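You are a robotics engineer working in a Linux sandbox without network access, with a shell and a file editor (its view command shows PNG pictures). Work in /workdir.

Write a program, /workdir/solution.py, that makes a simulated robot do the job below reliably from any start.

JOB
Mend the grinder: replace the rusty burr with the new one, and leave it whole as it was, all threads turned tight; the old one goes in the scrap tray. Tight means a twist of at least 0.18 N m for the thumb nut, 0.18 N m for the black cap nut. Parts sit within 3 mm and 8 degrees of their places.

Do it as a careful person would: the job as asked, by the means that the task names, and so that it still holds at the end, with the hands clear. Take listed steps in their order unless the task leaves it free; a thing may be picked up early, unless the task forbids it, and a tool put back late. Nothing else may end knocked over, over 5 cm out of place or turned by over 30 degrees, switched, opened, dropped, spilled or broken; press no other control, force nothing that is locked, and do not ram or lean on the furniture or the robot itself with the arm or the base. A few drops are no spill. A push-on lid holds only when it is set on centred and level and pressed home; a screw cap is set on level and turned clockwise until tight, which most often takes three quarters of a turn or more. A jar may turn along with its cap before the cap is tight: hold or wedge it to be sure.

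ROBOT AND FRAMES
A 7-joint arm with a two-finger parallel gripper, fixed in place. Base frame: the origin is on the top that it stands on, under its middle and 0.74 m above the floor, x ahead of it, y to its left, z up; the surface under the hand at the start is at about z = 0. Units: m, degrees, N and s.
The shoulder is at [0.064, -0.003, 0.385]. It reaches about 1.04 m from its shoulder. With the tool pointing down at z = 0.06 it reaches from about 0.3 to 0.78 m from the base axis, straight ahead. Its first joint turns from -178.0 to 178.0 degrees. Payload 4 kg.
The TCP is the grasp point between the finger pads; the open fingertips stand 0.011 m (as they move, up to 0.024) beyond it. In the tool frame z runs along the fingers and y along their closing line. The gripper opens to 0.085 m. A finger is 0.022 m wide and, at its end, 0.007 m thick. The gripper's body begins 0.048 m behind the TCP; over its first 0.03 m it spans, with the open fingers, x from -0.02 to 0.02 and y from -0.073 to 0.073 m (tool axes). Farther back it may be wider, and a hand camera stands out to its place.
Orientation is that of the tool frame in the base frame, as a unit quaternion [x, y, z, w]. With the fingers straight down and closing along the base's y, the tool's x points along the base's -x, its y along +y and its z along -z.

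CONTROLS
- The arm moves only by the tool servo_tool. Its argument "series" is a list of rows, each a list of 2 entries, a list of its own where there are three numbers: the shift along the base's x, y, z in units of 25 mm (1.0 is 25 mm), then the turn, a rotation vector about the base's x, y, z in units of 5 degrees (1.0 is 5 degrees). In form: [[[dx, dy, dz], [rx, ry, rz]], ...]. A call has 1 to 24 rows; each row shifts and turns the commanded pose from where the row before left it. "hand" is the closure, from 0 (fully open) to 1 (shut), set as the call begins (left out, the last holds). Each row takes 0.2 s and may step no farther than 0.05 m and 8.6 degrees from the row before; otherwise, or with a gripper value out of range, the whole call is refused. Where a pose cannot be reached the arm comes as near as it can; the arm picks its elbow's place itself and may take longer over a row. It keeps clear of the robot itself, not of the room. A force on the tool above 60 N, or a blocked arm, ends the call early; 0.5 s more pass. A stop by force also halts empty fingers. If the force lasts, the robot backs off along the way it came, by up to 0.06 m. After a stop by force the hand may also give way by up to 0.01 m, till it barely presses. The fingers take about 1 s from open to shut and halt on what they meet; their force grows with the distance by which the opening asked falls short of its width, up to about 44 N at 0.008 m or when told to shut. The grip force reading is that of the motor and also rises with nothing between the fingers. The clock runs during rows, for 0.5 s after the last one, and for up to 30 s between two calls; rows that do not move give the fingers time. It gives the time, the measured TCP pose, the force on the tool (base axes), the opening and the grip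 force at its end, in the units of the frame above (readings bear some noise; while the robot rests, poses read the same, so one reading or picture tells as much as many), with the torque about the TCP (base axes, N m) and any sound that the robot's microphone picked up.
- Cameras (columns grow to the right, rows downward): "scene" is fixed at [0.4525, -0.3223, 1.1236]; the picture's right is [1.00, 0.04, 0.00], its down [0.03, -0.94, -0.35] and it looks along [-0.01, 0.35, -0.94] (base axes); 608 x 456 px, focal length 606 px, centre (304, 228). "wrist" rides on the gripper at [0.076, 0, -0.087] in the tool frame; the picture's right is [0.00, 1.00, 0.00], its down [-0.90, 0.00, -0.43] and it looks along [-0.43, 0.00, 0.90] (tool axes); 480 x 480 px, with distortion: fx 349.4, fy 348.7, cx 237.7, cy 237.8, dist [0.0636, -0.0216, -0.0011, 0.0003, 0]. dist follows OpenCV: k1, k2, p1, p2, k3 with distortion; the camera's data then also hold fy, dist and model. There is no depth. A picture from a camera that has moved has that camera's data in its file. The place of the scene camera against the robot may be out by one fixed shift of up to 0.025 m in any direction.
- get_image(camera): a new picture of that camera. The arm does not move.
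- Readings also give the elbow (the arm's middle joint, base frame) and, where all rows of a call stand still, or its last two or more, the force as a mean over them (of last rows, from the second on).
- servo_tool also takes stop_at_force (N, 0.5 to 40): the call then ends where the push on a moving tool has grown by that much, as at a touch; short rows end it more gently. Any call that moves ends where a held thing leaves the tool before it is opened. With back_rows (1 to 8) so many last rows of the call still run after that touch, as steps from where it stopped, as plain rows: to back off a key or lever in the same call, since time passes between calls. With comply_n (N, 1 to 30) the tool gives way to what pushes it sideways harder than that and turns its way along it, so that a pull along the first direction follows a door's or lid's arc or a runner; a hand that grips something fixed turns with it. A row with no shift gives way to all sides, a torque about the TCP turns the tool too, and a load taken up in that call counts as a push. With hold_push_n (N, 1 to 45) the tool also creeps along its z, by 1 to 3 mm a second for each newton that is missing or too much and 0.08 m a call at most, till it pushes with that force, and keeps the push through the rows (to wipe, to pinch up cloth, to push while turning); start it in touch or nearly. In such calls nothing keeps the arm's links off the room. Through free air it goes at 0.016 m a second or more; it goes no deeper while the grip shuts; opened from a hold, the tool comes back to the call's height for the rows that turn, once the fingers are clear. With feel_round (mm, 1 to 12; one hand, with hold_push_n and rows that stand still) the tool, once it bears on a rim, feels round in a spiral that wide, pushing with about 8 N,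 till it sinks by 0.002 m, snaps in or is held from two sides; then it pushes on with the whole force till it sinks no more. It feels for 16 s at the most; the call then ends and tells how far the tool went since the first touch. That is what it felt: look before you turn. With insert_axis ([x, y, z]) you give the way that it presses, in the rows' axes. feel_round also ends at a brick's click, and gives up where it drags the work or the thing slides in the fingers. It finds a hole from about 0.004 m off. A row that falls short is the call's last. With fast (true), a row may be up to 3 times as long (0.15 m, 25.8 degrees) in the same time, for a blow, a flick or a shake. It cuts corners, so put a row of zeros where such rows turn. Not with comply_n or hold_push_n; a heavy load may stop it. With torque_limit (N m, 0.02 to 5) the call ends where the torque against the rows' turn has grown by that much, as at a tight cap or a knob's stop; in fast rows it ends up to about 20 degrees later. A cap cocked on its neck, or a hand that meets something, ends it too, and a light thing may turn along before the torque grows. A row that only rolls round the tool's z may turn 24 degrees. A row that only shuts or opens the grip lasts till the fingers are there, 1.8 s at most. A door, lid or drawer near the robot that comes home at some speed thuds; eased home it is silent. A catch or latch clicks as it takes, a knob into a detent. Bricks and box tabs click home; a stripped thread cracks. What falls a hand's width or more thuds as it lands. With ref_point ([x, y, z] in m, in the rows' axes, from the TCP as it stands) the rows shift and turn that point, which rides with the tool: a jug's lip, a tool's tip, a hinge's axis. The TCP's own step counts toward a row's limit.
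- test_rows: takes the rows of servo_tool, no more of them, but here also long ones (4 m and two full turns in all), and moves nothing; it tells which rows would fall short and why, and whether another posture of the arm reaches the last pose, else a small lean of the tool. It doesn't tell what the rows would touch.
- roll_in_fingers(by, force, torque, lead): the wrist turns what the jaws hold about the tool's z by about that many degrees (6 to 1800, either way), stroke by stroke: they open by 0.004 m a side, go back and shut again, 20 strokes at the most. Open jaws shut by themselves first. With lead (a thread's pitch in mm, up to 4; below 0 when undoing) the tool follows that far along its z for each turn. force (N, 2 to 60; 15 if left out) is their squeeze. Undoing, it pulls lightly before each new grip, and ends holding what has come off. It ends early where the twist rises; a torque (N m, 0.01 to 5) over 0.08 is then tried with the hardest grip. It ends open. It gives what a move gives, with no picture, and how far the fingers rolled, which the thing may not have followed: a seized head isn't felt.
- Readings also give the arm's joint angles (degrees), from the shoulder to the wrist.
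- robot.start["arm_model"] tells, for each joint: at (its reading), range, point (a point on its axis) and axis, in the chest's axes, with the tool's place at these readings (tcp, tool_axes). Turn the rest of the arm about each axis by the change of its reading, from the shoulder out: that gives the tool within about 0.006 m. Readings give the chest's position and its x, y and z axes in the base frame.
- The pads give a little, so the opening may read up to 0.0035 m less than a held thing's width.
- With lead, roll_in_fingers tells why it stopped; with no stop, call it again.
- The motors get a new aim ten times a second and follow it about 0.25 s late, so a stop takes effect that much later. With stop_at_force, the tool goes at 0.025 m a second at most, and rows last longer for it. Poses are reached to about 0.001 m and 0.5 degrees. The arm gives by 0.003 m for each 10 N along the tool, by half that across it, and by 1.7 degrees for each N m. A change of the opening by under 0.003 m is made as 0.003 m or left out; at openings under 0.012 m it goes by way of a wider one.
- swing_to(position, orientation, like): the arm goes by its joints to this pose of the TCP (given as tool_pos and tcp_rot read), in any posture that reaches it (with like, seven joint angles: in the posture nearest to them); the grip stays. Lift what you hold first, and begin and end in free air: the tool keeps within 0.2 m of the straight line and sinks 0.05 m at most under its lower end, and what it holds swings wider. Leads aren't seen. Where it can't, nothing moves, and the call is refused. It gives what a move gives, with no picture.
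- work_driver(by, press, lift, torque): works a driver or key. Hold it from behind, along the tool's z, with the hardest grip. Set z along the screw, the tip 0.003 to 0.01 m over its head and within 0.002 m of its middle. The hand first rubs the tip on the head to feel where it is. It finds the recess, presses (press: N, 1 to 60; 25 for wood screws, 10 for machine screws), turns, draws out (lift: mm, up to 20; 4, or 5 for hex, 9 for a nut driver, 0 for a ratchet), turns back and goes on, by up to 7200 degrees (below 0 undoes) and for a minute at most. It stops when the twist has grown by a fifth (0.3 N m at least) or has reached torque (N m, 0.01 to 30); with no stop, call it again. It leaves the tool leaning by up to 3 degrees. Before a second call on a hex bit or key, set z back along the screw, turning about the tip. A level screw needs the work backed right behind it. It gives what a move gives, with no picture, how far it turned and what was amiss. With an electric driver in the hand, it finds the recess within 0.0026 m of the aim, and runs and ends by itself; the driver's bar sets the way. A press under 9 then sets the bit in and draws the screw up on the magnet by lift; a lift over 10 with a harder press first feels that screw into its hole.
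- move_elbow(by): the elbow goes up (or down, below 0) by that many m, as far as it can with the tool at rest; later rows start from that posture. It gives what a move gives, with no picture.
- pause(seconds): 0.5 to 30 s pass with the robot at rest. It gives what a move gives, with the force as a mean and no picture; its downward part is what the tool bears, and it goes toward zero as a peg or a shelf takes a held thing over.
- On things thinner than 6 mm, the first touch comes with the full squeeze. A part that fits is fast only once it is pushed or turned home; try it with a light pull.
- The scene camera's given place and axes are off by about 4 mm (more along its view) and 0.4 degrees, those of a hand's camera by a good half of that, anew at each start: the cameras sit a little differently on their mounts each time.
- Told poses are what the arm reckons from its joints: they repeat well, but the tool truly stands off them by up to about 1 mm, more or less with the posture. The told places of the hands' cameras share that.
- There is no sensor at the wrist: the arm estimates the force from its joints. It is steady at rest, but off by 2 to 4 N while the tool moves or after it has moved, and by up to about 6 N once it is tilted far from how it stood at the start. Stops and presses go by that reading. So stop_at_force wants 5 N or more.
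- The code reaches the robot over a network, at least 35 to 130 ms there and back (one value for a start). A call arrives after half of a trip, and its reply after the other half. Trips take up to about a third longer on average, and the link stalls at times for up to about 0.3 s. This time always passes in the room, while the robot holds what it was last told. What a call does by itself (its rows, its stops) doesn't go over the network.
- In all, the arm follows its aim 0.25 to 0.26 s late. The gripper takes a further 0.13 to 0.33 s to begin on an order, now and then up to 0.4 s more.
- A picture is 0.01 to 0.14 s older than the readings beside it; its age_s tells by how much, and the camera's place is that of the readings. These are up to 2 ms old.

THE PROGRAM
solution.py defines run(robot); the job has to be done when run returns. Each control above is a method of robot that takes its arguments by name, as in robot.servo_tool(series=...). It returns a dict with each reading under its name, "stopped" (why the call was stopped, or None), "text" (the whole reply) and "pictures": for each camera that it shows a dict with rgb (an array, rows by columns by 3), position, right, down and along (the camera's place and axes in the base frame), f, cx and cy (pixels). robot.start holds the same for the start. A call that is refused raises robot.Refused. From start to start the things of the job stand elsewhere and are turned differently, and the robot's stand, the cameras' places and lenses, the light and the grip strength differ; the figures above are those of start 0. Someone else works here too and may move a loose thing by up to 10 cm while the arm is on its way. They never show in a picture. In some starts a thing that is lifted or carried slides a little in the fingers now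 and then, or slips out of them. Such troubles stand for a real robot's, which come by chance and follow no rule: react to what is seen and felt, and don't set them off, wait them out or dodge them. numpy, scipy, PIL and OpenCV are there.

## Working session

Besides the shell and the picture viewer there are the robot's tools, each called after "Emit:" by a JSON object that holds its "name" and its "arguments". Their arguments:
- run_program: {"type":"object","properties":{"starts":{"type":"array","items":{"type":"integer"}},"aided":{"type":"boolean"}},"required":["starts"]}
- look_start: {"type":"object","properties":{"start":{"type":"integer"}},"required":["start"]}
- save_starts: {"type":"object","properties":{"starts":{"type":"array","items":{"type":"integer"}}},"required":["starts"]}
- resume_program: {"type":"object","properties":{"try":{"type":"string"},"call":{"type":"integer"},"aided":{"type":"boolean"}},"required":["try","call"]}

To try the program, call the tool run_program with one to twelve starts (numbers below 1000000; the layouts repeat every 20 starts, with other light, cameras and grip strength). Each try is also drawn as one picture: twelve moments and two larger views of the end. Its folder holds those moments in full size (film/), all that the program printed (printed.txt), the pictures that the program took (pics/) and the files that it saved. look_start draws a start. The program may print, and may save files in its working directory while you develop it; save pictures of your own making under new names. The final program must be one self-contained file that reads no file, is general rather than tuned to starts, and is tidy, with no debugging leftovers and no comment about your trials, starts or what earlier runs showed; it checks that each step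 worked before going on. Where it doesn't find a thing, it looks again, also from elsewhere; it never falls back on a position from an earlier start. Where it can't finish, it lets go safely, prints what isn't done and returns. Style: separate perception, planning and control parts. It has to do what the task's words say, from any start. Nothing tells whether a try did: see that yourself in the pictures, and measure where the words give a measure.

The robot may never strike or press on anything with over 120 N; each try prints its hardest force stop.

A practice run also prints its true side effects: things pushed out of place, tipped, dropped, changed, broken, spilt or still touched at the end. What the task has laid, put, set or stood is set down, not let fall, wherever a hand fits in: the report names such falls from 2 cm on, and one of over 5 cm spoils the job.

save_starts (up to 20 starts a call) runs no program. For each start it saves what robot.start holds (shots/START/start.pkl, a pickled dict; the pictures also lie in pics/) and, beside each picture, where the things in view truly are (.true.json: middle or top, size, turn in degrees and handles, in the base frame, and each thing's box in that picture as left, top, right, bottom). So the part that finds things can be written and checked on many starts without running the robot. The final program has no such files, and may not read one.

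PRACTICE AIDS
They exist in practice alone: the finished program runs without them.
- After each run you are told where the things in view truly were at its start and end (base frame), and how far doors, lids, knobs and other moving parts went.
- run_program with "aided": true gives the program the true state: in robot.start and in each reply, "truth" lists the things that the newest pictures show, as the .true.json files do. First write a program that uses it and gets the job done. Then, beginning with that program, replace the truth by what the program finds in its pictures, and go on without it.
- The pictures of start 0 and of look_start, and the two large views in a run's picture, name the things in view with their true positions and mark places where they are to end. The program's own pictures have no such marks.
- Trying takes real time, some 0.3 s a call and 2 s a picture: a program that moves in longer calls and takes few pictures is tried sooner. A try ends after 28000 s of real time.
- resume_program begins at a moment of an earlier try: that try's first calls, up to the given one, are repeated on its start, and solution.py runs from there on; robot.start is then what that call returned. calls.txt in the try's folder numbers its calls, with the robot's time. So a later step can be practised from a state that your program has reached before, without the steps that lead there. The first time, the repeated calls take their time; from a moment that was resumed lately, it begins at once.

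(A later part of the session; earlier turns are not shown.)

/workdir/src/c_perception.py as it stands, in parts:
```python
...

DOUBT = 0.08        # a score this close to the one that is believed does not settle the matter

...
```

```bash
cd /workdir; grep -h -E "identify|accepted|STOP|OUTOF|candidates" runs/037*/log.txt | cut -c1-170; cat /tmp/t23_new.txt
```

```text
  15   29.2     ~ candidates bmill scrap 0.50 [347.0,292.0,-0.0] (0.1s)
  15   29.2     ~ candidates bmill scrap 0.57 [346.0,292.0,-0.0] (0.1s)
  19   38.2       ~ identify bmill scrap 0.57 at [349.0,293.0,15.0] yaw 95 tilt 0.2 ERR [0.6,-0.8,0.0] dyaw -0.6 truetilt None (0.5s)
  19   38.2     ~ candidates new burr 0.59 [533.0,436.0,0.0]; 0.34 [512.0,167.0,22.0]; 0.22 [413.0,295.0,22.0]; 0.18 [93.0,153.0,22.0] (0.6s)
  19   38.2     ~ candidates new burr 0.60 [533.0,436.0,0.0]; 0.24 [413.0,295.0,22.0]; 0.22 [403.0,292.0,22.0]; 0.16 [68.0,157.0,22.0] (0.6s)
  23   47.5       ~ identify new burr 0.51 at [532.0,435.0,18.0] yaw 75 tilt 0.0 ERR [0.4,-0.9,-0.0] dyaw -0.3 truetilt 0 (2.4s)
  27   55.1   ~ identify new burr 0.51 at [532.0,435.0,18.0] yaw 75 tilt 0.0 ERR [0.5,-1.1,-0.0] dyaw -0.3 truetilt 0 (2.5s)
  32   69.4   ~ identify new burr 0.53 at [532.0,435.0,18.0] yaw 75 tilt 0.0 ERR [0.4,-1.2,-0.0] dyaw -0.2 truetilt 0 (6.6s)
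  32   69.4 TRUE accepted True
  38   86.8   ~ identify new burr 0.34 at [420.0,277.0,30.0] yaw 5 tilt 117.7 ERR [-112.2,-158.8,11.6] dyaw 19.8 truetilt 0 (12.7s)
  43  111.2   ~ identify new burr 0.23 at [419.0,286.0,17.0] yaw 3 tilt 106.0 ERR [-113.2,-150.1,-1.2] dyaw 18.0 truetilt 0 (26.6s)
  43  111.2 FALSE accepted False
  47  145.0   ~ identify new burr 0.33 at [424.0,279.0,32.0] yaw 5 tilt 102.0 ERR [-108.4,-156.9,13.6] dyaw 19.8 truetilt 0 (7.8s)
  52  164.3   ~ identify new burr 0.20 at [419.0,261.0,17.0] yaw 3 tilt 106.0 ERR [-112.8,-174.9,-1.2] dyaw 17.6 truetilt 0 (21.5s)
  52  164.3 FALSE accepted False
  15   28.5     ~ candidates bmill scrap 0.53 [761.0,40.0,-0.0] (0.1s)
  15   28.5     ~ candidates bmill scrap 0.52 [761.0,40.0,-0.0] (0.1s)
  19   37.6       ~ identify bmill scrap 0.55 at [758.0,39.0,15.0] yaw 170 tilt 0.0 ERR [0.3,0.5,0.2] dyaw 0.2 truetilt None (0.5s)
  19   37.6     ~ candidates new burr 0.33 [584.0,-122.0,36.0]; 0.23 [446.0,10.0,22.0]; 0.22 [670.0,26.0,36.0] (0.3s)
  19   37.6     ~ candidates new burr 0.35 [585.0,-121.0,36.0]; 0.26 [688.0,3.0,22.0]; 0.01 [735.0,449.0,22.0] (0.3s)
  23   46.5       ~ identify new burr 0.44 at [576.0,-113.0,18.0] yaw 35 tilt 0.0 ERR [0.2,0.6,-0.0] dyaw -0.7 truetilt 0 (3.1s)
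  27   55.0   ~ identify new burr 0.46 at [576.0,-114.0,18.0] yaw 35 tilt 0.0 ERR [0.4,0.4,0.0] dyaw -0.8 truetilt 0 (3.2s)
  32   70.1   ~ identify new burr 0.44 at [576.0,-114.0,18.0] yaw 35 tilt 0.0 ERR [0.4,0.3,-0.0] dyaw -0.7 truetilt 0 (8.1s)
  32   70.1 TRUE accepted True
  38   88.9   ~ identify new burr 0.19 at [684.0,77.0,18.0] yaw -2 tilt 180.0 ERR [108.2,191.3,0.0] dyaw -38.5 truetilt 0 (7.3s)
  43  108.1   ~ identify new burr 0.20 at [675.0,25.0,17.0] yaw 51 tilt 106.0 ERR [98.8,139.3,-1.2] dyaw 15.4 truetilt 0 (16.8s)
  43  108.1 FALSE accepted False
  47  132.3   ~ identify new burr 0.17 at [678.0,51.0,17.0] yaw 0 tilt 106.0 ERR [101.7,165.0,-1.2] dyaw -35.7 truetilt 0 (6.1s)
  52  150.4   ~ identify new burr 0.17 at [679.0,54.0,17.0] yaw -92 tilt 106.0 ERR [102.9,167.8,-1.2] dyaw -38.3 truetilt 0 (14.1s)
  52  150.4 FALSE accepted False
  15   28.9     ~ candidates bmill scrap 0.48 [758.0,69.0,-0.0] (0.1s)
  15   28.9     ~ candidates bmill scrap 0.47 [758.0,68.0,0.0] (0.1s)
  19   38.5       ~ identify bmill scrap 0.56 at [754.0,70.0,15.0] yaw 17 tilt 0.0 ERR [-0.0,0.5,-0.1] dyaw -0.7 truetilt None (0.5s)
  19   38.5     ~ candidates new burr 0.54 [637.0,-133.0,0.0]; 0.33 [627.0,-141.0,22.0]; 0.32 [651.0,-127.0,22.0]; 0.24 [706.0,10.0,22.0] (0.7s)
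  19   38.5     ~ candidates new burr 0.48 [646.0,-147.0,22.0]; 0.25 [706.0,10.0,22.0]; 0.19 [494.0,284.0,22.0]; 0.13 [683.0,82.0,22.0] (0.6s)
  23   48.3       ~ identify new burr 0.41 at [635.0,-127.0,18.0] yaw 48 tilt 0.0 ERR [0.7,0.4,-0.0] dyaw 0.5 truetilt 0 (2.7s)
  27   56.6   ~ identify new burr 0.44 at [635.0,-127.0,18.0] yaw 49 tilt 0.0 ERR [1.0,0.4,-0.0] dyaw 0.8 truetilt 0 (2.6s)
  32   71.5   ~ identify new burr 0.37 at [635.0,-126.0,18.0] yaw 48 tilt 0.0 ERR [0.6,0.6,-0.0] dyaw 0.4 truetilt 0 (7.1s)
  32   71.5 TRUE accepted True
  38   89.8   ~ identify new burr 0.15 at [681.0,19.0,17.0] yaw 13 tilt 106.0 ERR [46.9,145.7,-1.2] dyaw -35.3 truetilt 0 (6.6s)
  43  108.8   ~ identify new burr 0.17 at [676.0,50.0,17.0] yaw 104 tilt 106.0 ERR [42.5,177.4,-1.2] dyaw -34.1 truetilt 0 (15.3s)
  43  108.8 FALSE accepted False
  47  131.6   ~ identify new burr 0.22 at [680.0,33.0,24.0] yaw 2 tilt 114.5 ERR [46.4,160.4,6.4] dyaw 44.2 truetilt 0 (6.9s)
  52  150.7   ~ identify new burr 0.17 at [679.0,42.0,17.0] yaw -43 tilt 106.0 ERR [45.0,169.3,-1.2] dyaw -1.2 truetilt 0 (17.5s)
  52  150.7 FALSE accepted False
17/1 340 thumb nut true 90 was 0.52 90.0 now 0.53 90 [2.56 0.88 0.38]
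17/1 497 black collar true 90 was 0.51 90.0 now 0.51 90 [2.24 0.96 0.63]
17/1 521 black collar true 90 was 0.57 90.0 now 0.57 90 [2.02 1.18 0.96]
17/1 552 black collar true 180 was 0.66 0.0 now 0.66 0 [2.38 0.98 0.15]
17/1 604 grinder crank true 82 was 0.57 82.0 now 0.57 82 [ 1.84 -0.79  1.45]
17/1 628 grinder crank true 82 was 0.47 82.0 now 0.47 82 [ 1.04 -0.02  1.4 ]
17/1 704 black cap nut true 90 was 0.60 90.0 now 0.62 90 [ 2.82 -0.89  0.05]
17/10 172 thumb nut true 90 was 0.56 90.0 now 0.57 90 [0.09 0.03 0.57]
17/10 369 thumb nut true 90 was 0.51 90.0 now 0.53 90 [-0.28  0.42  0.54]
17/13 431 thumb nut true 90 was 0.48 90.0 now 0.49 90 [ 0.48 -0.74  0.58]
17/13 455 thumb nut true 90 was 0.47 90.0 now 0.47 90 [ 0.4  -1.11  0.41]
17/13 670 black cap nut true 86 was 0.59 90.0 now 0.6 90 [0.98 0.37 0.02]
17/13 694 black cap nut true 86 was 0.65 90.0 now 0.51 90 [0.57 3.19 0.01]
17/16 473 thumb nut true 90 was 0.53 90.0 now 0.55 90 [-0.17 -0.19  0.56]
17/8 335 thumb nut true 147 was 0.44 32.3 now 0.53 148 [1.42 1.09 0.49]
31/40 173 thumb nut true 90 was 0.51 90.0 now 0.51 90 [-1.    0.98  0.56]
DIVERGED at 29 servo_tool get_image
031_start42 no survey
31/43 424 black collar true 90 was 0.54 90.0 now 0.55 90 [-0.74  1.36  0.42]
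31/43 443 black collar true 90 was 0.50 90.0 now 0.5 90 [-0.61  1.4   0.79]
31/43 468 black collar true 90 was 0.68 90.0 now 0.68 90 [-0.57  1.24  0.99]
31/43 548 grinder crank true 82 was 0.48 82.0 now 0.48 82 [-1.42  1.82  1.38]
31/44 112 black collar true 90 was 0.59 90.0 now 0.59 90 [ 1.18 -0.58  0.98]
31/44 308 thumb nut true 90 was 0.54 90.0 now 0.54 90 [ 1.62 -1.36  0.59]
31/46 480 thumb nut true 180 was 0.56 180.0 now 0.56 180 [0.24 0.6  0.01]
31/46 502 thumb nut true 180 was 0.51 180.0 now 0.51 180 [-0.16  0.79  0.18]
31/46 530 thumb nut true 90 was 0.55 90.0 now 0.54 90 [1.16 0.41 0.44]
31/46 640 black collar true 180 was 0.61 0.0 now 0.61 0 [0.22 1.39 0.02]
31/49 84 grinder crank true 82 was 0.53 82.0 now 0.53 82 [ 1.19 -1.83  1.43]
31/49 299 grinder hopper true 74 was 0.53 74.9 now 0.53 75 [ 0.81 -0.58 -0.39]
31/49 405 thumb nut true 90 was 0.58 90.0 now 0.58 90 [ 2.57 -0.95  0.57]
```

```bash
cd /workdir; sed -i 's/^DOUBT = 0.08        #/DOUBT = 0.1     #/' src/c_perception.py; grep -n "^DOUBT" src/c_perception.py; grep -h "identify" runs/031_start42/log.txt | head -4 | cut -c1-150; dev/mk.sh dev
```

```text
14:DOUBT = 0.1     # a score this close to the one that is believed does not settle the matter
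  19   37.0       ~ identify bmill scrap 0.57 at [303.0,336.0,15.0] yaw 4 tilt 0.2 ERR [-0.7,0.0,-0.0] dyaw 0.1 truetilt None (0.5s)
  23   46.6       ~ identify new burr 0.38 at [554.0,428.0,18.0] yaw 37 tilt 0.0 ERR [-0.7,0.4,-0.0] dyaw 0.4 truetilt 0 (2.2s)
 174  474.6       ~ identify thumb nut 0.65 at [331.0,437.0,11.0] yaw 3 tilt 0.0 ERR [-1.0,-0.3,0.0] dyaw 0.0 truetilt 0 (0.7s)
 239  572.7       ~ identify new burr 0.25 at [578.0,41.0,16.0] yaw -170 tilt 87.3 ERR [27.9,-248.3,-71.6] dyaw 9.6 truetilt 0 (4.4s)
1871 solution.py
```

Emit:
{"name": "run_program", "arguments": {"starts": [171,152,153,154,155,156,157,158,159,160,161,162]}}

```text
start 171: the program ran to its end; ended at 1181 s after 466 calls; force stops 0; side effects: none; picture: runs/038_start171/film.png
truly, at the start (base frame, m): new burr middle [0.532, 0.436, 0.018], turned 75.0 degrees; grinder hopper middle [0.55, 0.29, 0.1], turned -180.0 degrees; black collar middle [0.55, 0.29, 0.137], turned 180.0 degrees; grinder crank middle [0.55, 0.246, 0.168], turned -90.0 degrees; thumb nut middle [0.635, 0.29, 0.087], turned -180.0 degrees; thumb nut middle [0.465, 0.29, 0.087], turned -180.0 degrees; black cap nut middle [0.55, 0.29, 0.167], turned -180.0 degrees; rusty burr middle [0.55, 0.29, 0.088], turned -180.0 degrees; bmill scrap top [0.348, 0.294, 0.004], turned -84.0 degrees; scrap tray middle [0.348, 0.294, 0.015], turned -84.0 degrees
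truly, at the end (base frame, m): new burr middle [0.551, 0.29, 0.088], turned 90.0 degrees; grinder hopper middle [0.551, 0.29, 0.1], turned -180.0 degrees; black collar middle [0.55, 0.291, 0.137], turned 35.0 degrees; grinder crank middle [0.548, 0.246, 0.168], turned -93.0 degrees; thumb nut middle [0.635, 0.29, 0.087], turned -89.0 degrees; thumb nut middle [0.465, 0.29, 0.087], turned 6.0 degrees; black cap nut middle [0.55, 0.29, 0.167], turned 44.0 degrees; rusty burr middle [0.348, 0.294, 0.022], turned -179.0 degrees; bmill scrap top [0.348, 0.294, 0.004], turned -84.0 degrees; scrap tray middle [0.348, 0.294, 0.015], turned -84.0 degrees; leaflet middle [0.779, 0.0, 0.133], turned 170.0 degrees
Trouble while trying to fit the new burr: it is not where it was expected.
Done: the burr is changed, the threads are tight and the old burr is in the tray.

start 152: the program ran to its end; ended at 1089 s after 448 calls; force stops 0; side effects: none; picture: runs/038_start152/film.png
truly, at the start (base frame, m): new burr middle [0.237, 0.31, 0.018], turned 13.0 degrees; grinder hopper middle [0.45, 0.34, 0.1], turned -180.0 degrees; black collar middle [0.45, 0.34, 0.137], turned 180.0 degrees; grinder crank middle [0.45, 0.296, 0.168], turned -90.0 degrees; thumb nut middle [0.535, 0.34, 0.087], turned -180.0 degrees; thumb nut middle [0.365, 0.34, 0.087], turned -180.0 degrees; black cap nut middle [0.45, 0.34, 0.167], turned -180.0 degrees; rusty burr middle [0.45, 0.34, 0.088], turned -180.0 degrees; bmill scrap top [0.136, 0.484, 0.004], turned 171.0 degrees; leaflet middle [0.611, 0.018, 0.133], turned 179.0 degrees
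truly, at the end (base frame, m): new burr middle [0.45, 0.34, 0.088], turned 0.0 degrees; grinder hopper middle [0.449, 0.34, 0.1], turned 180.0 degrees; black collar middle [0.45, 0.341, 0.137], turned 12.0 degrees; grinder crank middle [0.447, 0.296, 0.168], turned -94.0 degrees; thumb nut middle [0.535, 0.34, 0.087], turned 12.0 degrees; thumb nut middle [0.365, 0.34, 0.087], turned 13.0 degrees; black cap nut middle [0.45, 0.34, 0.167], turned 32.0 degrees; rusty burr middle [0.136, 0.484, 0.022], turned -144.0 degrees; bmill scrap top [0.136, 0.484, 0.004], turned 171.0 degrees; leaflet middle [0.611, 0.018, 0.133], turned 179.0 degrees
Done: the burr is changed, the threads are tight and the old burr is in the tray.

start 153: the program ran to its end; ended at 1009 s after 439 calls; force stops 0; side effects: none; picture: runs/038_start153/film.png
truly, at the start (base frame, m): new burr middle [0.494, 0.004, 0.018], turned 77.0 degrees; grinder hopper middle [0.34, -0.15, 0.1], turned 90.0 degrees; black collar middle [0.34, -0.15, 0.137], turned 90.0 degrees; grinder crank middle [0.296, -0.15, 0.168], turned 180.0 degrees; thumb nut middle [0.34, -0.235, 0.087], turned 90.0 degrees; thumb nut middle [0.34, -0.065, 0.087], turned 90.0 degrees; black cap nut middle [0.34, -0.15, 0.167], turned 90.0 degrees; rusty burr middle [0.34, -0.15, 0.088], turned 90.0 degrees; bmill scrap top [0.34, 0.2, 0.004], turned 90.0 degrees; leaflet middle [0.128, -0.436, 0.133], turned 103.0 degrees
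truly, at the end (base frame, m): new burr middle [0.34, -0.15, 0.088], turned 90.0 degrees; grinder hopper middle [0.341, -0.15, 0.1], turned 90.0 degrees; black collar middle [0.341, -0.151, 0.137], turned 49.0 degrees; grinder crank middle [0.296, -0.148, 0.168], turned 176.0 degrees; thumb nut middle [0.34, -0.235, 0.087], turned -92.0 degrees; thumb nut middle [0.34, -0.065, 0.087], turned -28.0 degrees; black cap nut middle [0.34, -0.15, 0.167], turned -93.0 degrees; rusty burr middle [0.34, 0.2, 0.022], turned 140.0 degrees; bmill scrap top [0.34, 0.2, 0.004], turned 90.0 degrees; leaflet middle [0.128, -0.436, 0.133], turned 103.0 degrees
Done: the burr is changed, the threads are tight and the old burr is in the tray.

start 154: the program ran to its end; ended at 1025 s after 439 calls; force stops 0; side effects: none; picture: runs/038_start154/film.png
truly, at the start (base frame, m): new burr middle [0.72, 0.129, 0.018], turned 4.0 degrees; grinder hopper middle [0.55, 0.06, 0.1], turned 0.0 degrees; black collar middle [0.55, 0.06, 0.137], turned 0.0 degrees; grinder crank middle [0.55, 0.104, 0.168], turned 90.0 degrees; thumb nut middle [0.465, 0.06, 0.087], turned 0.0 degrees; thumb nut middle [0.635, 0.06, 0.087], turned 0.0 degrees; black cap nut middle [0.55, 0.06, 0.167], turned 0.0 degrees; rusty burr middle [0.55, 0.06, 0.088], turned 0.0 degrees; bmill scrap top [0.716, -0.069, 0.004], turned -173.0 degrees
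truly, at the end (base frame, m): new burr middle [0.551, 0.06, 0.088], turned 0.0 degrees; grinder hopper middle [0.55, 0.06, 0.1], turned 0.0 degrees; black collar middle [0.55, 0.059, 0.137], turned -12.0 degrees; grinder crank middle [0.552, 0.103, 0.168], turned 86.0 degrees; thumb nut middle [0.465, 0.06, 0.087], turned -148.0 degrees; thumb nut middle [0.635, 0.06, 0.087], turned -162.0 degrees; black cap nut middle [0.55, 0.06, 0.167], turned 159.0 degrees; rusty burr middle [0.717, -0.069, 0.022], turned -21.0 degrees; bmill scrap top [0.716, -0.069, 0.004], turned -173.0 degrees; scrap tray middle [0.716, -0.069, 0.015], turned -173.0 degrees; leaflet middle [0.29, 0.29, 0.133], turned -8.0 degrees
Done: the burr is changed, the threads are tight and the old burr is in the tray.

start 155: the program ran to its end; ended at 1073 s after 436 calls; force stops 0; side effects: none; picture: runs/038_start155/film.png
truly, at the start (base frame, m): new burr middle [0.309, -0.274, 0.018], turned 93.0 degrees; grinder hopper middle [0.24, -0.5, 0.1], turned 90.0 degrees; black collar middle [0.24, -0.5, 0.137], turned 90.0 degrees; grinder crank middle [0.196, -0.5, 0.168], turned 180.0 degrees; thumb nut middle [0.24, -0.585, 0.087], turned 90.0 degrees; thumb nut middle [0.24, -0.415, 0.087], turned 90.0 degrees; black cap nut middle [0.24, -0.5, 0.167], turned 90.0 degrees; rusty burr middle [0.24, -0.5, 0.088], turned 90.0 degrees; bmill scrap top [0.24, -0.15, 0.004], turned 90.0 degrees; scrap tray middle [0.24, -0.15, 0.015], turned 90.0 degrees
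truly, at the end (base frame, m): new burr middle [0.24, -0.501, 0.088], turned 89.0 degrees; grinder hopper middle [0.24, -0.501, 0.1], turned 90.0 degrees; black collar middle [0.241, -0.501, 0.137], turned 91.0 degrees; grinder crank middle [0.196, -0.498, 0.168], turned 177.0 degrees; thumb nut middle [0.24, -0.585, 0.087], turned -88.0 degrees; thumb nut middle [0.24, -0.415, 0.087], turned -88.0 degrees; black cap nut middle [0.24, -0.5, 0.167], turned -52.0 degrees; rusty burr middle [0.255, -0.164, 0.022], turned 111.0 degrees; bmill scrap top [0.24, -0.15, 0.004], turned 90.0 degrees; leaflet middle [-0.015, -0.741, 0.133], turned 83.0 degrees
Done: the burr is changed, the threads are tight and the old burr is in the tray.

start 156: the program ran to its end; ended at 1396 s after 560 calls; force stops 0; side effects: none; picture: runs/038_start156/film.png
truly, at the start (base frame, m): new burr middle [0.354, 0.385, 0.018], turned 102.0 degrees; grinder hopper middle [0.55, 0.34, 0.1], turned -180.0 degrees; black collar middle [0.55, 0.34, 0.137], turned 180.0 degrees; grinder crank middle [0.55, 0.296, 0.168], turned -90.0 degrees; thumb nut middle [0.635, 0.34, 0.087], turned -180.0 degrees; thumb nut middle [0.465, 0.34, 0.087], turned -180.0 degrees; black cap nut middle [0.55, 0.34, 0.167], turned -180.0 degrees; rusty burr middle [0.55, 0.34, 0.088], turned -180.0 degrees; bmill scrap top [0.2, 0.34, 0.004], turned 180.0 degrees
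truly, at the end (base frame, m): new burr middle [0.551, 0.339, 0.088], turned 90.0 degrees; grinder hopper middle [0.421, 0.095, 0.03], turned 133.0 degrees; black collar middle [0.405, 0.453, 0.007], turned -54.0 degrees; grinder crank middle [0.387, 0.273, 0.024], turned 100.0 degrees; thumb nut middle [0.514, 0.129, 0.011], turned -111.0 degrees; thumb nut middle [0.314, 0.308, 0.011], turned -77.0 degrees; black cap nut middle [0.494, 0.199, 0.011], turned 140.0 degrees; rusty burr middle [0.201, 0.34, 0.022], turned -84.0 degrees; bmill scrap top [0.2, 0.34, 0.004], turned -180.0 degrees
Trouble while trying to fit the hopper: it is not where it was expected.
Trouble while trying to fit the hopper: it does not go down to its seat.
Trouble while trying to fit the hopper: it does not go down to its seat.
Trouble while trying to fit the hopper: it does not go down to its seat.
Trouble while trying to fit the hopper: it does not go down to its seat.
Trouble while trying to fit the hopper: it does not go down to its seat.
Trouble while trying to fit the hopper: it does not go down to its seat.
Trouble while trying to fit the hopper: it does not go down to its seat.
Stopped: could not fit the hopper. Not done: fit the hopper; fit the right thumb nut; fit the left thumb nut; fit the collar; fit the crank; fit the cap nut; check the grinder and draw the hand clear.

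start 157: the program ran to its end; ended at 1064 s after 444 calls; force stops 0; side effects: none; picture: runs/038_start157/film.png
truly, at the start (base frame, m): new burr middle [0.634, -0.127, 0.018], turned 138.0 degrees; grinder hopper middle [0.55, 0.06, 0.1], turned 0.0 degrees; black collar middle [0.55, 0.06, 0.137], turned 0.0 degrees; grinder crank middle [0.55, 0.104, 0.168], turned 90.0 degrees; thumb nut middle [0.465, 0.06, 0.087], turned 0.0 degrees; thumb nut middle [0.635, 0.06, 0.087], turned 0.0 degrees; black cap nut middle [0.55, 0.06, 0.167], turned 0.0 degrees; rusty burr middle [0.55, 0.06, 0.088], turned 0.0 degrees; bmill scrap top [0.754, 0.07, 0.004], turned -162.0 degrees
truly, at the end (base frame, m): new burr middle [0.551, 0.059, 0.088], turned 180.0 degrees; grinder hopper middle [0.549, 0.059, 0.1], turned 0.0 degrees; black collar middle [0.55, 0.059, 0.137], turned -107.0 degrees; grinder crank middle [0.552, 0.103, 0.168], turned 87.0 degrees; thumb nut middle [0.465, 0.06, 0.087], turned -137.0 degrees; thumb nut middle [0.635, 0.06, 0.087], turned 176.0 degrees; black cap nut middle [0.55, 0.06, 0.167], turned -154.0 degrees; rusty burr middle [0.754, 0.069, 0.022], turned 4.0 degrees; bmill scrap top [0.754, 0.07, 0.004], turned -162.0 degrees; scrap tray middle [0.754, 0.07, 0.015], turned -162.0 degrees; leaflet middle [0.293, 0.284, 0.133], turned -11.0 degrees
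Done: the burr is changed, the threads are tight and the old burr is in the tray.

start 158: the program ran to its end; ended at 1115 s after 440 calls; force stops 0; side effects: none; picture: runs/038_start158/film.png
truly, at the start (base frame, m): new burr middle [0.313, 0.462, 0.018], turned 81.0 degrees; grinder hopper middle [0.55, 0.34, 0.1], turned -180.0 degrees; black collar middle [0.55, 0.34, 0.137], turned 180.0 degrees; grinder crank middle [0.55, 0.296, 0.168], turned -90.0 degrees; thumb nut middle [0.635, 0.34, 0.087], turned -180.0 degrees; thumb nut middle [0.465, 0.34, 0.087], turned -180.0 degrees; black cap nut middle [0.55, 0.34, 0.167], turned -180.0 degrees; rusty burr middle [0.55, 0.34, 0.088], turned -180.0 degrees; bmill scrap top [0.2, 0.34, 0.004], turned 180.0 degrees; scrap tray middle [0.2, 0.34, 0.015], turned 180.0 degrees
truly, at the end (base frame, m): new burr middle [0.55, 0.34, 0.088], turned 89.0 degrees; grinder hopper middle [0.55, 0.341, 0.1], turned -180.0 degrees; black collar middle [0.551, 0.34, 0.137], turned -88.0 degrees; grinder crank middle [0.548, 0.296, 0.168], turned -93.0 degrees; thumb nut middle [0.635, 0.34, 0.087], turned 36.0 degrees; thumb nut middle [0.465, 0.34, 0.087], turned -104.0 degrees; black cap nut middle [0.55, 0.34, 0.167], turned 23.0 degrees; rusty burr middle [0.2, 0.341, 0.022], turned -127.0 degrees; bmill scrap top [0.2, 0.34, 0.004], turned -180.0 degrees; leaflet middle [0.833, 0.104, 0.133], turned 167.0 degrees
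Done: the burr is changed, the threads are tight and the old burr is in the tray.

start 159: the program ran to its end; ended at 1243 s after 551 calls; force stops 0; side effects: none; picture: runs/038_start159/film.png
truly, at the start (base frame, m): new burr middle [0.572, 0.447, 0.018], turned -23.0 degrees; grinder hopper middle [0.55, 0.29, 0.1], turned -180.0 degrees; black collar middle [0.55, 0.29, 0.137], turned 180.0 degrees; grinder crank middle [0.55, 0.246, 0.168], turned -90.0 degrees; thumb nut middle [0.635, 0.29, 0.087], turned -180.0 degrees; thumb nut middle [0.465, 0.29, 0.087], turned -180.0 degrees; black cap nut middle [0.55, 0.29, 0.167], turned -180.0 degrees; rusty burr middle [0.55, 0.29, 0.088], turned -180.0 degrees; bmill scrap top [0.433, 0.436, 0.004], turned 105.0 degrees; leaflet middle [0.647, -0.013, 0.133], turned -180.0 degrees
truly, at the end (base frame, m): new burr middle [0.55, 0.29, 0.088], turned 0.0 degrees; grinder hopper middle [0.551, 0.29, 0.1], turned 180.0 degrees; black collar middle [0.55, 0.291, 0.137], turned -172.0 degrees; grinder crank middle [0.548, 0.246, 0.168], turned -93.0 degrees; thumb nut middle [0.635, 0.29, 0.087], turned -14.0 degrees; thumb nut middle [0.465, 0.29, 0.087], turned 44.0 degrees; black cap nut middle [0.55, 0.29, 0.167], turned 8.0 degrees; rusty burr middle [0.433, 0.437, 0.022], turned -175.0 degrees; bmill scrap top [0.433, 0.436, 0.004], turned 105.0 degrees; scrap tray middle [0.433, 0.436, 0.015], turned 105.0 degrees; leaflet middle [0.647, -0.013, 0.133], turned -180.0 degrees
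Trouble while trying to fit the left thumb nut: it slipped out of the fingers.
Trouble while trying to fit the left thumb nut: it slipped out of the fingers.
Done: the burr is changed, the threads are tight and the old burr is in the tray.

start 160: the program ran to its end; ended at 1063 s after 440 calls; force stops 0; side effects: none; picture: runs/038_start160/film.png
truly, at the start (base frame, m): new burr middle [0.732, 0.013, 0.018], turned -91.0 degrees; grinder hopper middle [0.45, 0.16, 0.1], turned 0.0 degrees; black collar middle [0.45, 0.16, 0.137], turned 0.0 degrees; grinder crank middle [0.45, 0.204, 0.168], turned 90.0 degrees; thumb nut middle [0.365, 0.16, 0.087], turned 0.0 degrees; thumb nut middle [0.535, 0.16, 0.087], turned 0.0 degrees; black cap nut middle [0.45, 0.16, 0.167], turned 0.0 degrees; rusty burr middle [0.45, 0.16, 0.088], turned 0.0 degrees; bmill scrap top [0.8, 0.16, 0.004], turned 0.0 degrees
truly, at the end (base frame, m): new burr middle [0.451, 0.16, 0.088], turned -90.0 degrees; grinder hopper middle [0.451, 0.16, 0.1], turned 0.0 degrees; black collar middle [0.45, 0.159, 0.137], turned -104.0 degrees; grinder crank middle [0.453, 0.203, 0.168], turned 86.0 degrees; thumb nut middle [0.365, 0.16, 0.087], turned 71.0 degrees; thumb nut middle [0.535, 0.16, 0.087], turned -155.0 degrees; black cap nut middle [0.45, 0.16, 0.167], turned -164.0 degrees; rusty burr middle [0.801, 0.16, 0.022], turned 1.0 degrees; bmill scrap top [0.8, 0.16, 0.004], turned 0.0 degrees; leaflet middle [0.151, 0.381, 0.133], turned -10.0 degrees
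Done: the burr is changed, the threads are tight and the old burr is in the tray.

start 161: the program ran to its end; ended at 1113 s after 480 calls; force stops 0; side effects: none; picture: runs/038_start161/film.png
truly, at the start (base frame, m): new burr middle [0.395, 0.423, 0.018], turned -112.0 degrees; grinder hopper middle [0.5, 0.29, 0.1], turned -180.0 degrees; black collar middle [0.5, 0.29, 0.137], turned 180.0 degrees; grinder crank middle [0.5, 0.246, 0.168], turned -90.0 degrees; thumb nut middle [0.585, 0.29, 0.087], turned -180.0 degrees; thumb nut middle [0.415, 0.29, 0.087], turned -180.0 degrees; black cap nut middle [0.5, 0.29, 0.167], turned -180.0 degrees; rusty burr middle [0.5, 0.29, 0.088], turned -180.0 degrees; bmill scrap top [0.233, 0.404, 0.004], turned -108.0 degrees
truly, at the end (base frame, m): new burr middle [0.5, 0.29, 0.088], turned -91.0 degrees; grinder hopper middle [0.5, 0.29, 0.1], turned -180.0 degrees; black collar middle [0.501, 0.29, 0.137], turned 177.0 degrees; grinder crank middle [0.498, 0.246, 0.168], turned -93.0 degrees; thumb nut middle [0.585, 0.29, 0.087], turned -165.0 degrees; thumb nut middle [0.415, 0.29, 0.087], turned 11.0 degrees; black cap nut middle [0.5, 0.29, 0.167], turned 16.0 degrees; rusty burr middle [0.234, 0.405, 0.022], turned -159.0 degrees; bmill scrap top [0.233, 0.404, 0.004], turned -108.0 degrees; scrap tray middle [0.233, 0.404, 0.015], turned -108.0 degrees; leaflet middle [0.764, 0.016, 0.133], turned 174.0 degrees
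Trouble while trying to take off the left thumb nut: it slipped out of the fingers.
Trouble while trying to fit the new burr: it slipped out of the fingers.
Done: the burr is changed, the threads are tight and the old burr is in the tray.

start 162: the program ran to its end; ended at 1115 s after 468 calls; force stops 0; side effects: none; picture: runs/038_start162/film.png
truly, at the start (base frame, m): new burr middle [0.555, 0.428, 0.018], turned 127.0 degrees; grinder hopper middle [0.55, 0.29, 0.1], turned -180.0 degrees; black collar middle [0.55, 0.29, 0.137], turned 180.0 degrees; grinder crank middle [0.55, 0.246, 0.168], turned -90.0 degrees; thumb nut middle [0.635, 0.29, 0.087], turned -180.0 degrees; thumb nut middle [0.465, 0.29, 0.087], turned -180.0 degrees; black cap nut middle [0.55, 0.29, 0.167], turned -180.0 degrees; rusty burr middle [0.55, 0.29, 0.088], turned -180.0 degrees; bmill scrap top [0.304, 0.336, 0.004], turned 4.0 degrees
truly, at the end (base frame, m): new burr middle [0.55, 0.29, 0.088], turned 90.0 degrees; grinder hopper middle [0.55, 0.289, 0.1], turned 180.0 degrees; black collar middle [0.55, 0.291, 0.137], turned -170.0 degrees; grinder crank middle [0.547, 0.246, 0.168], turned -95.0 degrees; thumb nut middle [0.635, 0.29, 0.087], turned -35.0 degrees; thumb nut middle [0.465, 0.29, 0.087], turned 35.0 degrees; black cap nut middle [0.55, 0.29, 0.167], turned 32.0 degrees; rusty burr middle [0.305, 0.337, 0.022], turned -97.0 degrees; bmill scrap top [0.304, 0.336, 0.004], turned 4.0 degrees; scrap tray middle [0.304, 0.336, 0.015], turned 4.0 degrees; leaflet middle [0.765, 0.013, 0.133], turned -166.0 degrees
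Trouble while trying to fit the right thumb nut: it is not where it was expected.
Done: the burr is changed, the threads are tight and the old burr is in the tray.
```

```bash
cd /workdir; grep -n "FIT hopper" runs/038_start156/log.txt | head -3; n=$(grep -n "FIT hopper" runs/038_start156/log.txt | head -1 | cut -d: -f1); sed -n "$n,$((n+125))p" runs/038_start156/log.txt | cut -c1-230
```

```text
335: 237  605.7 FIT hopper
345: 243  616.8 FIT hopper
409: 286  724.0 FIT hopper
 237  605.7 FIT hopper
 237  605.7   PICK hopper
 239  607.6     . servo 4 d[0.0,0.0,44.0] r[0.0,0.0,0.0]  -> p[550.4,339.6,214.7] h45 F[0.6,-0.6,-1.6] Tz0.02 g40.4 J-20,17,65,-0  
 240  612.2     . servo 18 d[-126.6,-249.0,-94.2] r[0.0,-0.0,-91.0] {'hand': 0.6} -> p[423.4,90.1,120.9] h-46 F[0.4,-0.1,1.8] Tz0.05 g34.4 J3,-5,22,-55  
 241  612.2     . pic wrist
 241  612.2     ~ track grinder hopper 0.06 at [417.0,86.0,30.0] yaw -135 tilt 0.0 (0.0s)
 241  612.2 PRINT Trouble while trying to fit the hopper: it is not where it was expected.
 241  612.2 RECOVER
 242  614.1   . servo 1 d[0.0,0.0,0.0] r[0.0,0.0,0.0] {'hand': 0.47} -> p[423.5,90.4,120.8] h-46 F[0.4,0.0,1.8] Tz0.04 g45.6 J3,-5,23,-55  
 243  616.8   . pause 0 d[0.0,0.0,0.0] r[0.0,0.0,0.0] {'seconds': 2} -> p[423.5,90.4,120.8] h-46 F[0.4,-0.1,1.7] Tz0.05 g45.6 J3,-5,23,-55  
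 243  616.8 FIT hopper
 243  616.8   FIND hopper
 244  618.8     . servo 7 d[0.0,0.0,129.4] r[0.0,0.0,0.0]  -> p[424.4,91.1,250.3] h-46 F[1.0,-0.9,-0.5] Tz0.04 g45.6 J6,-3,46,-57  
 245  618.8     . pic wrist
 245  618.8     ~ candidates grinder hopper 0.73 [471.0,14.0,-0.0]; 0.15 [460.0,59.0,28.0] (0.5s)
 245  618.8     _INSPECT hopper
 246  621.6       . servo 7 d[46.3,-78.4,-10.1] r[0.0,0.0,-8.0]  -> p[470.4,12.3,238.9] h-53 F[0.5,0.0,0.2] Tz0.13 g45.6 J7,-4,47,-51  
 247  621.6       . pic wrist
 248  625.7       . servo 16 d[0.4,0.3,0.8] r[0.0,0.0,110.0]  -> p[470.3,12.3,240.7] h56 F[-0.3,0.1,-0.8] Tz0.08 g45.6 J-21,13,48,42  
 249  625.7       . pic wrist
 249  625.7       ~ identify grinder hopper 0.66 at [470.0,13.0,30.0] yaw 46 tilt 0.0 (1.4s)
 249  625.7   PICK hopper
 251  631.6     . servo 15 d[-0.5,0.5,-120.3] r[-0.0,-0.0,-100.0] {'hand': 0.6} -> p[470.0,12.3,120.5] h-43 F[1.5,-0.2,0.7] Tz0.01 g34.4 J8,-11,28,-35  
 252  631.6     . pic wrist
 252  631.6     ~ track grinder hopper 0.61 at [470.0,13.0,30.0] yaw -134 tilt 0.1 (0.0s)
 254  633.0     . servo 2 d[0.2,0.0,-10.3] r[0.0,-0.0,-0.0]  -> p[470.1,12.1,109.5] h-44 F[0.9,-0.4,0.4] Tz0.17 g34.4 J7,-11,26,-35  
 255  635.5     . servo 3 d[0.0,0.0,-40.0] r[0.0,0.0,0.0] {'stop_at_force': 8} -> p[470.2,12.7,70.3] h-44 F[-0.8,-1.5,0.1] Tz0.07 g34.4 J6,-12,20,-34  
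 256  635.5     . pic wrist
 256  635.5     ~ track grinder hopper 0.55 at [470.0,13.0,30.0] yaw -134 tilt 0.2 (0.0s)
 257  636.9     . servo 1 d[0.0,0.0,0.0] r[0.0,0.0,0.0] {'hand': 1.0} -> p[470.2,12.7,70.6] h-44 F[-0.7,-1.5,-0.1] Tz0.15 g26.0 J6,-12,20,-34  
 257  636.9     = held [0.2,0.0,70.2] crook 0.0 regrasps 0 next 0
 257  636.9   LINE_UP hopper
 259  639.5     . servo 4 d[0.0,0.0,40.0] r[0.0,0.0,0.0] {'stop_at_force': 20} -> p[470.3,12.2,110.3] h-44 F[0.8,-0.4,-5.2] Tz0.02 g26.0 J8,-11,26,-35  
 260  644.6     . servo 22 d[79.5,327.0,140.9] r[0.0,0.0,44.0]  -> p[549.6,339.7,250.0] h0 F[-1.2,-2.6,-4.1] Tz0.05 g26.0 J1,-1,68,-34  
 260  644.6     CHECK_HOLD
 261  644.6       . pic wrist
 261  644.6       ~ follow grinder hopper 0.55 at [550.0,340.0,209.0] yaw -94 tilt 2.5 (1.5s)
 261  644.6       ~ either_way_up grinder hopper 0.55 at [550.0,340.0,209.0] yaw -94 tilt 2.5 (0.0s)
 261  644.6       = held [-1.4,0.6,70.9] crook 2.5 slid 2.3
 262  647.5     . servo 3 d[1.5,1.0,-8.2] r[-0.0,-0.0,4.0] {'stop_at_force': 8} -> p[551.6,340.6,241.5] h4 F[-1.2,-1.6,-2.5] Tz0.13 g26.0 J-0,0,68,-30  
 263  647.5     . pic wrist
 263  647.5   SLIDE_ON hopper
 264  653.1     . servo 24 d[0.0,0.0,-47.8] r[0.0,0.0,0.0] {'stop_at_force': 6} -> p[551.5,340.8,193.8] h4 F[0.1,-0.6,-4.1] Tz0.01 g26.0 J-0,0,61,-30  
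 265  655.8     . servo 24 d[0.0,0.0,-47.8] r[0.0,0.0,0.0] {'stop_at_force': 6} -> p[551.1,340.5,178.5] h4 F[-1.3,-1.6,-4.7] Tz0.07 g26.0 J-0,0,60,-30 STOP stopped in row 10: the force on the tool changed by as much as was ask 
 266  668.5     . servo 2 d[0.0,0.0,0.0] r[0.0,0.0,0.0] {'hold_push_n': 8, 'feel_round': 3} -> p[549.4,340.2,164.1] h5 F[1.2,-2.0,-2.3] Tz0.01 g25.6 J-0,0,55,-30 STOP stopped in row 2: it sank and bears again, or is held from two 
 267  669.9     . servo 17 d[0.0,0.0,-30.2] r[0.0,0.0,0.0] {'stop_at_force': 6} -> p[549.4,340.5,163.9] h5 F[1.0,-1.7,-3.0] Tz0.02 g25.6 J-0,0,55,-30 STOP stopped in row 4: the force on the tool changed by as much as was aske 
 268  673.1     . servo 13 d[0.0,0.0,0.0] r[0.0,0.0,0.0] {'hold_push_n': 6} -> p[549.6,340.2,163.1] h5 F[-0.4,-2.1,1.8] Tz0.32 g25.2 J-0,0,54,-30  
 269  674.5     . servo 16 d[0.0,0.0,-29.2] r[0.0,0.0,0.0] {'stop_at_force': 6} -> p[549.4,339.9,163.0] h5 F[0.5,-1.4,-2.1] Tz0.25 g25.2 J-0,0,54,-30 STOP stopped in row 4: the force on the tool changed by as much as was aske 
 270  680.3     . servo 2 d[0.0,0.0,0.0] r[0.0,0.0,0.0] {'hold_push_n': 8, 'feel_round': 3} -> p[549.1,339.7,162.7] h6 F[1.4,-0.5,-2.3] Tz0.3 g24.8 J-1,0,53,-29 STOP stopped in row 2: it sank and bears again, or is held from two s
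 271  681.7     . servo 16 d[0.0,0.0,-28.8] r[0.0,0.0,0.0] {'stop_at_force': 6} -> p[549.1,339.6,162.7] h6 F[1.1,-0.7,-2.5] Tz0.29 g24.8 J-1,0,53,-29 STOP stopped in row 4: the force on the tool changed by as much as was aske 
 272  685.0     . servo 13 d[0.0,0.0,0.0] r[-0.0,0.0,0.0] {'hold_push_n': 6} -> p[549.5,340.1,162.4] h6 F[-0.4,-2.2,2.0] Tz0.0 g24.0 J-1,0,53,-29  
 273  686.2     . servo 16 d[0.0,0.0,-28.5] r[0.0,0.0,0.0] {'stop_at_force': 6} -> p[549.3,339.9,162.5] h6 F[-0.5,-2.4,-1.1] Tz0.02 g24.0 J-1,0,52,-29 STOP stopped in row 3: the force on the tool changed by as much as was aske 
 274  703.4     . servo 2 d[0.0,0.0,0.0] r[0.0,0.0,0.0] {'hold_push_n': 8, 'feel_round': 3} -> p[549.1,339.5,161.7] h6 F[4.8,3.7,3.4] Tz-0.06 g24.0 J-1,0,51,-29  
 275  707.5     . servo 5 d[0.0,0.0,79.9] r[0.0,0.0,0.0] {'stop_at_force': 20} -> p[545.2,334.9,234.8] h5 F[-0.1,-0.3,-4.0] Tz0.06 g24.0 J-0,0,62,-29  
 275  707.5 PRINT Trouble while trying to fit the hopper: it does not go down to its seat.
 275  707.5 RECOVER
 275  707.5   PARK
 276  707.5     . pic scene
 277  707.5     SET_DOWN
 278  709.3       . servo 2 d[0.0,0.0,10.7] r[0.0,0.0,0.0] {'stop_at_force': 20} -> p[545.3,334.7,245.6] h5 F[-0.7,-1.6,-3.4] Tz0.1 g24.0 J-0,0,63,-29  
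 279  713.5       . servo 18 d[-126.1,-247.0,-136.8] r[-1.0,3.0,-36.0]  -> p[419.3,87.9,108.1] h-31 F[0.5,0.9,-2.3] Tz0.11 g24.0 J5,-9,22,-35  
 279  713.5       CHECK_HOLD
 280  713.5         . pic wrist
 280  713.5         ~ follow grinder hopper 0.37 at [419.0,88.0,69.0] yaw -125 tilt 1.3 (1.2s)
 280  713.5         ~ either_way_up grinder hopper 0.37 at [419.0,88.0,69.0] yaw -125 tilt 1.3 (0.0s)
 280  713.5         = held [0.7,0.1,69.2] crook 0.3 slid 2.2
 281  715.9       . servo 2 d[3.6,4.4,0.0] r[0.0,-1.0,1.0]  -> p[422.7,92.9,107.8] h-30 F[-1.0,-0.7,-3.0] Tz0.02 g24.0 J5,-9,20,-35  
 282  718.0       . servo 3 d[0.0,0.0,-31.0] r[0.0,0.0,0.0] {'stop_at_force': 8} -> p[422.8,92.8,76.9] h-30 F[0.7,0.8,-2.4] Tz0.11 g24.0 J4,-10,16,-35  
 283  720.9       . servo 23 d[0.0,0.0,-22.0] r[0.0,0.0,0.0] {'stop_at_force': 6} -> p[422.8,92.7,69.0] h-30 F[-0.4,0.3,-2.3] Tz0.27 g24.0 J3,-10,14,-34 STOP stopped in row 11: the force on the tool changed by as much as was ask 
 283  720.9       LET_GO
 284  722.1         . servo 1 d[0.0,0.0,0.0] r[0.0,0.0,0.0] {'hand': 0.6} -> p[423.0,92.7,69.1] h-30 F[-0.4,0.4,-0.2] Tz0.16 g33.5 J3,-10,14,-34  
 285  724.0         . servo 6 d[-0.1,-0.2,50.0] r[0.0,0.0,0.0]  -> p[423.2,92.3,119.1] h-30 F[1.9,-1.5,-0.6] Tz0.08 g33.5 J6,-9,22,-35  
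 286  724.0         . pic wrist
 286  724.0         ~ track grinder hopper 0.39 at [424.0,93.0,30.0] yaw -124 tilt 0.0 (0.0s)
 286  724.0 FIT hopper
 286  724.0   FIND hopper
 287  726.2     . servo 7 d[0.0,0.0,131.0] r[-0.0,0.0,0.0]  -> p[423.3,93.0,249.9] h-30 F[0.7,-0.7,-1.0] Tz0.12 g33.5 J10,-5,46,-40  
 288  726.2     . pic wrist
 288  726.2     ~ candidates grinder hopper 0.69 [424.0,93.0,0.0]; 0.14 [376.0,111.0,28.0]; 0.12 [464.0,63.0,28.0] (0.6s)
 288  726.2     _INSPECT hopper
 289  728.5       . servo 4 d[0.1,-0.5,-9.9] r[0.0,0.0,-10.0]  -> p[422.9,91.3,240.0] h-41 F[0.5,-0.6,-0.6] Tz0.13 g33.5 J12,-7,44,-47  
 290  728.5       . pic wrist
 291  732.5       . servo 16 d[0.8,1.0,0.0] r[-0.0,-0.0,110.0]  -> p[424.1,93.3,240.1] h69 F[-0.5,-2.0,-0.1] Tz0.1 g33.5 J-16,9,44,46  
 292  732.5       . pic wrist
 292  732.5       ~ identify grinder hopper 0.67 at [423.0,93.0,30.0] yaw 38 tilt 0.0 (1.2s)
 292  732.5   PICK hopper
 294  736.7     . servo 10 d[-0.9,-0.3,-120.0] r[-0.0,0.0,59.0] {'hand': 0.6} -> p[423.3,93.6,120.1] h128 F[-0.8,-1.4,0.3] Tz0.06 g33.5 J-22,33,27,82  
 295  736.7     . pic wrist
 295  736.7     ~ track grinder hopper 0.60 at [423.0,93.0,30.0] yaw -142 tilt 0.1 (0.0s)
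 297  738.1     . servo 2 d[-0.5,-0.7,-10.2] r[-0.0,-0.0,-0.0]  -> p[423.0,92.2,110.3] h128 F[-0.5,0.1,1.2] Tz0.1 g33.5 J-21,34,24,81  
 298  740.6     . servo 3 d[0.0,0.0,-40.0] r[0.0,0.0,0.0] {'stop_at_force': 8} -> p[423.2,92.7,69.9] h128 F[0.3,-1.3,-0.9] Tz0.14 g33.5 J-15,38,17,78  
 299  740.6     . pic wrist
 299  740.6     ~ track grinder hopper 0.55 at [423.0,93.0,30.0] yaw -142 tilt 0.3 (0.0s)
 300  742.2     . servo 1 d[0.0,0.0,0.0] r[0.0,0.0,0.0] {'hand': 1.0} -> p[423.0,92.6,69.9] h128 F[0.6,-0.9,-1.1] Tz0.13 g26.0 J-15,38,17,78  
 300  742.2     = held [0.6,0.0,70.1] crook 0.3 regrasps 0 next 0
 300  742.2   LINE_UP hopper
 302  744.8     . servo 3 d[0.0,0.0,40.0] r[0.0,0.0,0.0] {'stop_at_force': 20} -> p[422.8,92.5,110.3] h128 F[0.5,-0.7,-4.5] Tz-0.05 g26.0 J-21,35,24,81  
 303  749.1     . servo 18 d[127.2,247.0,140.9] r[0.0,0.0,52.0]  -> p[550.5,340.4,251.1] h-180 F[0.0,-1.2,-3.5] Tz0.12 g26.0 J-43,34,74,125  
 303  749.1     CHECK_HOLD
 304  749.1       . pic wrist
 304  749.1       ~ follow grinder hopper 0.53 at [551.0,341.0,211.0] yaw -90 tilt 0.4 (0.0s)
 304  749.1       ~ either_way_up grinder hopper 0.53 at [551.0,341.0,211.0] yaw -90 tilt 0.4 (0.0s)
 304  749.1       = held [0.4,-0.4,70.3] crook 0.4 slid 0.4
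 305  750.5     . servo 3 d[-0.4,0.1,-9.7] r[-0.0,0.0,-0.0] {'stop_at_force': 8} -> p[549.8,339.5,240.8] h-180 F[0.2,-3.1,-4.3] Tz0.14 g26.0 J-42,35,73,124  
 306  750.5     . pic wrist
 307  751.7     . servo 2 d[0.4,0.9,0.4] r[0.0,0.0,-0.0] {'stop_at_force': 8} -> p[549.9,340.3,241.5] h-180 F[0.3,-3.2,-5.1] Tz0.07 g26.0 J-42,34,74,125  
 308  751.7     . pic wrist
 308  751.7   SLIDE_ON hopper
 309  757.4     . servo 24 d[0.0,0.0,-47.3] r[0.0,0.0,0.0] {'stop_at_force': 6} -> p[550.1,340.6,192.8] h-180 F[-1.5,-0.9,-3.3] Tz0.08 g26.0 J-41,36,68,123  
 310  761.4     . servo 24 d[0.0,0.0,-47.3] r[0.0,0.0,0.0] {'stop_at_force': 6} -> p[550.8,340.7,166.5] h-180 F[-2.1,-1.0,-1.1] Tz-0.06 g26.0 J-40,37,65,122 STOP stopped in row 17: the force on the tool changed by as much as was a
 311  768.0     . servo 2 d[0.0,0.0,0.0] r[0.0,0.0,0.0] {'hold_push_n': 8, 'feel_round': 3} -> p[550.1,339.0,162.5] h-179 F[1.1,1.0,-0.4] Tz0.04 g26.0 J-40,37,62,123 STOP stopped in row 2: it sank and bears again, or is held from 
 312  769.2     . servo 16 d[0.0,0.0,-29.3] r[0.0,0.0,0.0] {'stop_at_force': 6} -> p[550.0,339.1,162.4] h-179 F[0.5,1.0,-0.9] Tz0.06 g26.0 J-40,37,62,123 STOP stopped in row 3: the force on the tool changed by as much as was aske 
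 313  772.5     . servo 13 d[0.0,0.0,0.0] r[0.0,-0.0,-0.0] {'hold_push_n': 6} -> p[550.0,339.1,162.3] h-179 F[0.9,0.3,1.6] Tz0.19 g26.0 J-40,37,62,123  
 314  773.7     . servo 16 d[0.0,0.0,-29.1] r[0.0,0.0,0.0] {'stop_at_force': 6} -> p[550.0,339.1,162.2] h-179 F[1.3,0.7,-2.3] Tz0.09 g26.0 J-40,37,62,123 STOP stopped in row 3: the force on the tool changed by as much as was aske 
 315  790.9     . servo 2 d[0.0,0.0,0.0] r[0.0,0.0,0.0] {'hold_push_n': 8, 'feel_round': 3} -> p[551.6,339.8,160.3] h-179 F[-3.4,-0.2,7.2] Tz-0.06 g26.0 J-39,37,64,123  
 316  792.3     . servo 15 d[0.0,0.0,-27.1] r[0.0,0.0,0.0] {'stop_at_force': 6} -> p[551.1,339.3,159.9] h180 F[-1.7,-0.2,-1.1] Tz0.01 g26.0 J-39,36,63,122 STOP stopped in row 4: the force on the tool changed by as much as was aske
 317  795.5     . servo 13 d[0.0,0.0,0.0] r[0.0,-0.0,-0.0] {'hold_push_n': 6} -> p[551.9,340.1,159.3] h-180 F[-1.6,-0.3,2.7] Tz0.28 g26.0 J-39,36,63,123  
 318  796.9     . servo 15 d[0.0,0.0,-26.1] r[0.0,0.0,0.0] {'stop_at_force': 6} -> p[551.7,340.0,159.2] h180 F[-1.0,-0.1,-1.1] Tz0.15 g26.0 J-39,36,63,123 STOP stopped in row 3: the force on the tool changed by as much as was aske
 319  807.3     . servo 2 d[0.0,0.0,0.0] r[0.0,0.0,0.0] {'hold_push_n': 8, 'feel_round': 3} -> p[549.8,339.7,158.7] h180 F[0.4,0.4,-1.2] Tz-0.01 g26.0 J-39,37,61,121 STOP stopped in row 2: it sank and bears again, or is held from 
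 320  811.5     . servo 6 d[0.0,0.0,82.9] r[0.0,0.0,0.0] {'stop_at_force': 20} -> p[550.2,340.0,241.6] h180 F[-1.2,-0.9,-6.2] Tz0.1 g26.0 J-41,34,71,124  
 320  811.5 PRINT Trouble while trying to fit the hopper: it does not go down to its seat.
 320  811.5 RECOVER
 320  811.5   PARK
 321  811.5     . pic scene
 322  811.5     SET_DOWN
 323  813.2       . servo 2 d[0.0,0.0,10.1] r[0.0,0.0,0.0] {'stop_at_force': 20} -> p[549.9,339.6,251.8] h180 F[-0.6,-1.2,-4.6] Tz-0.03 g26.0 J-41,33,72,124  
```

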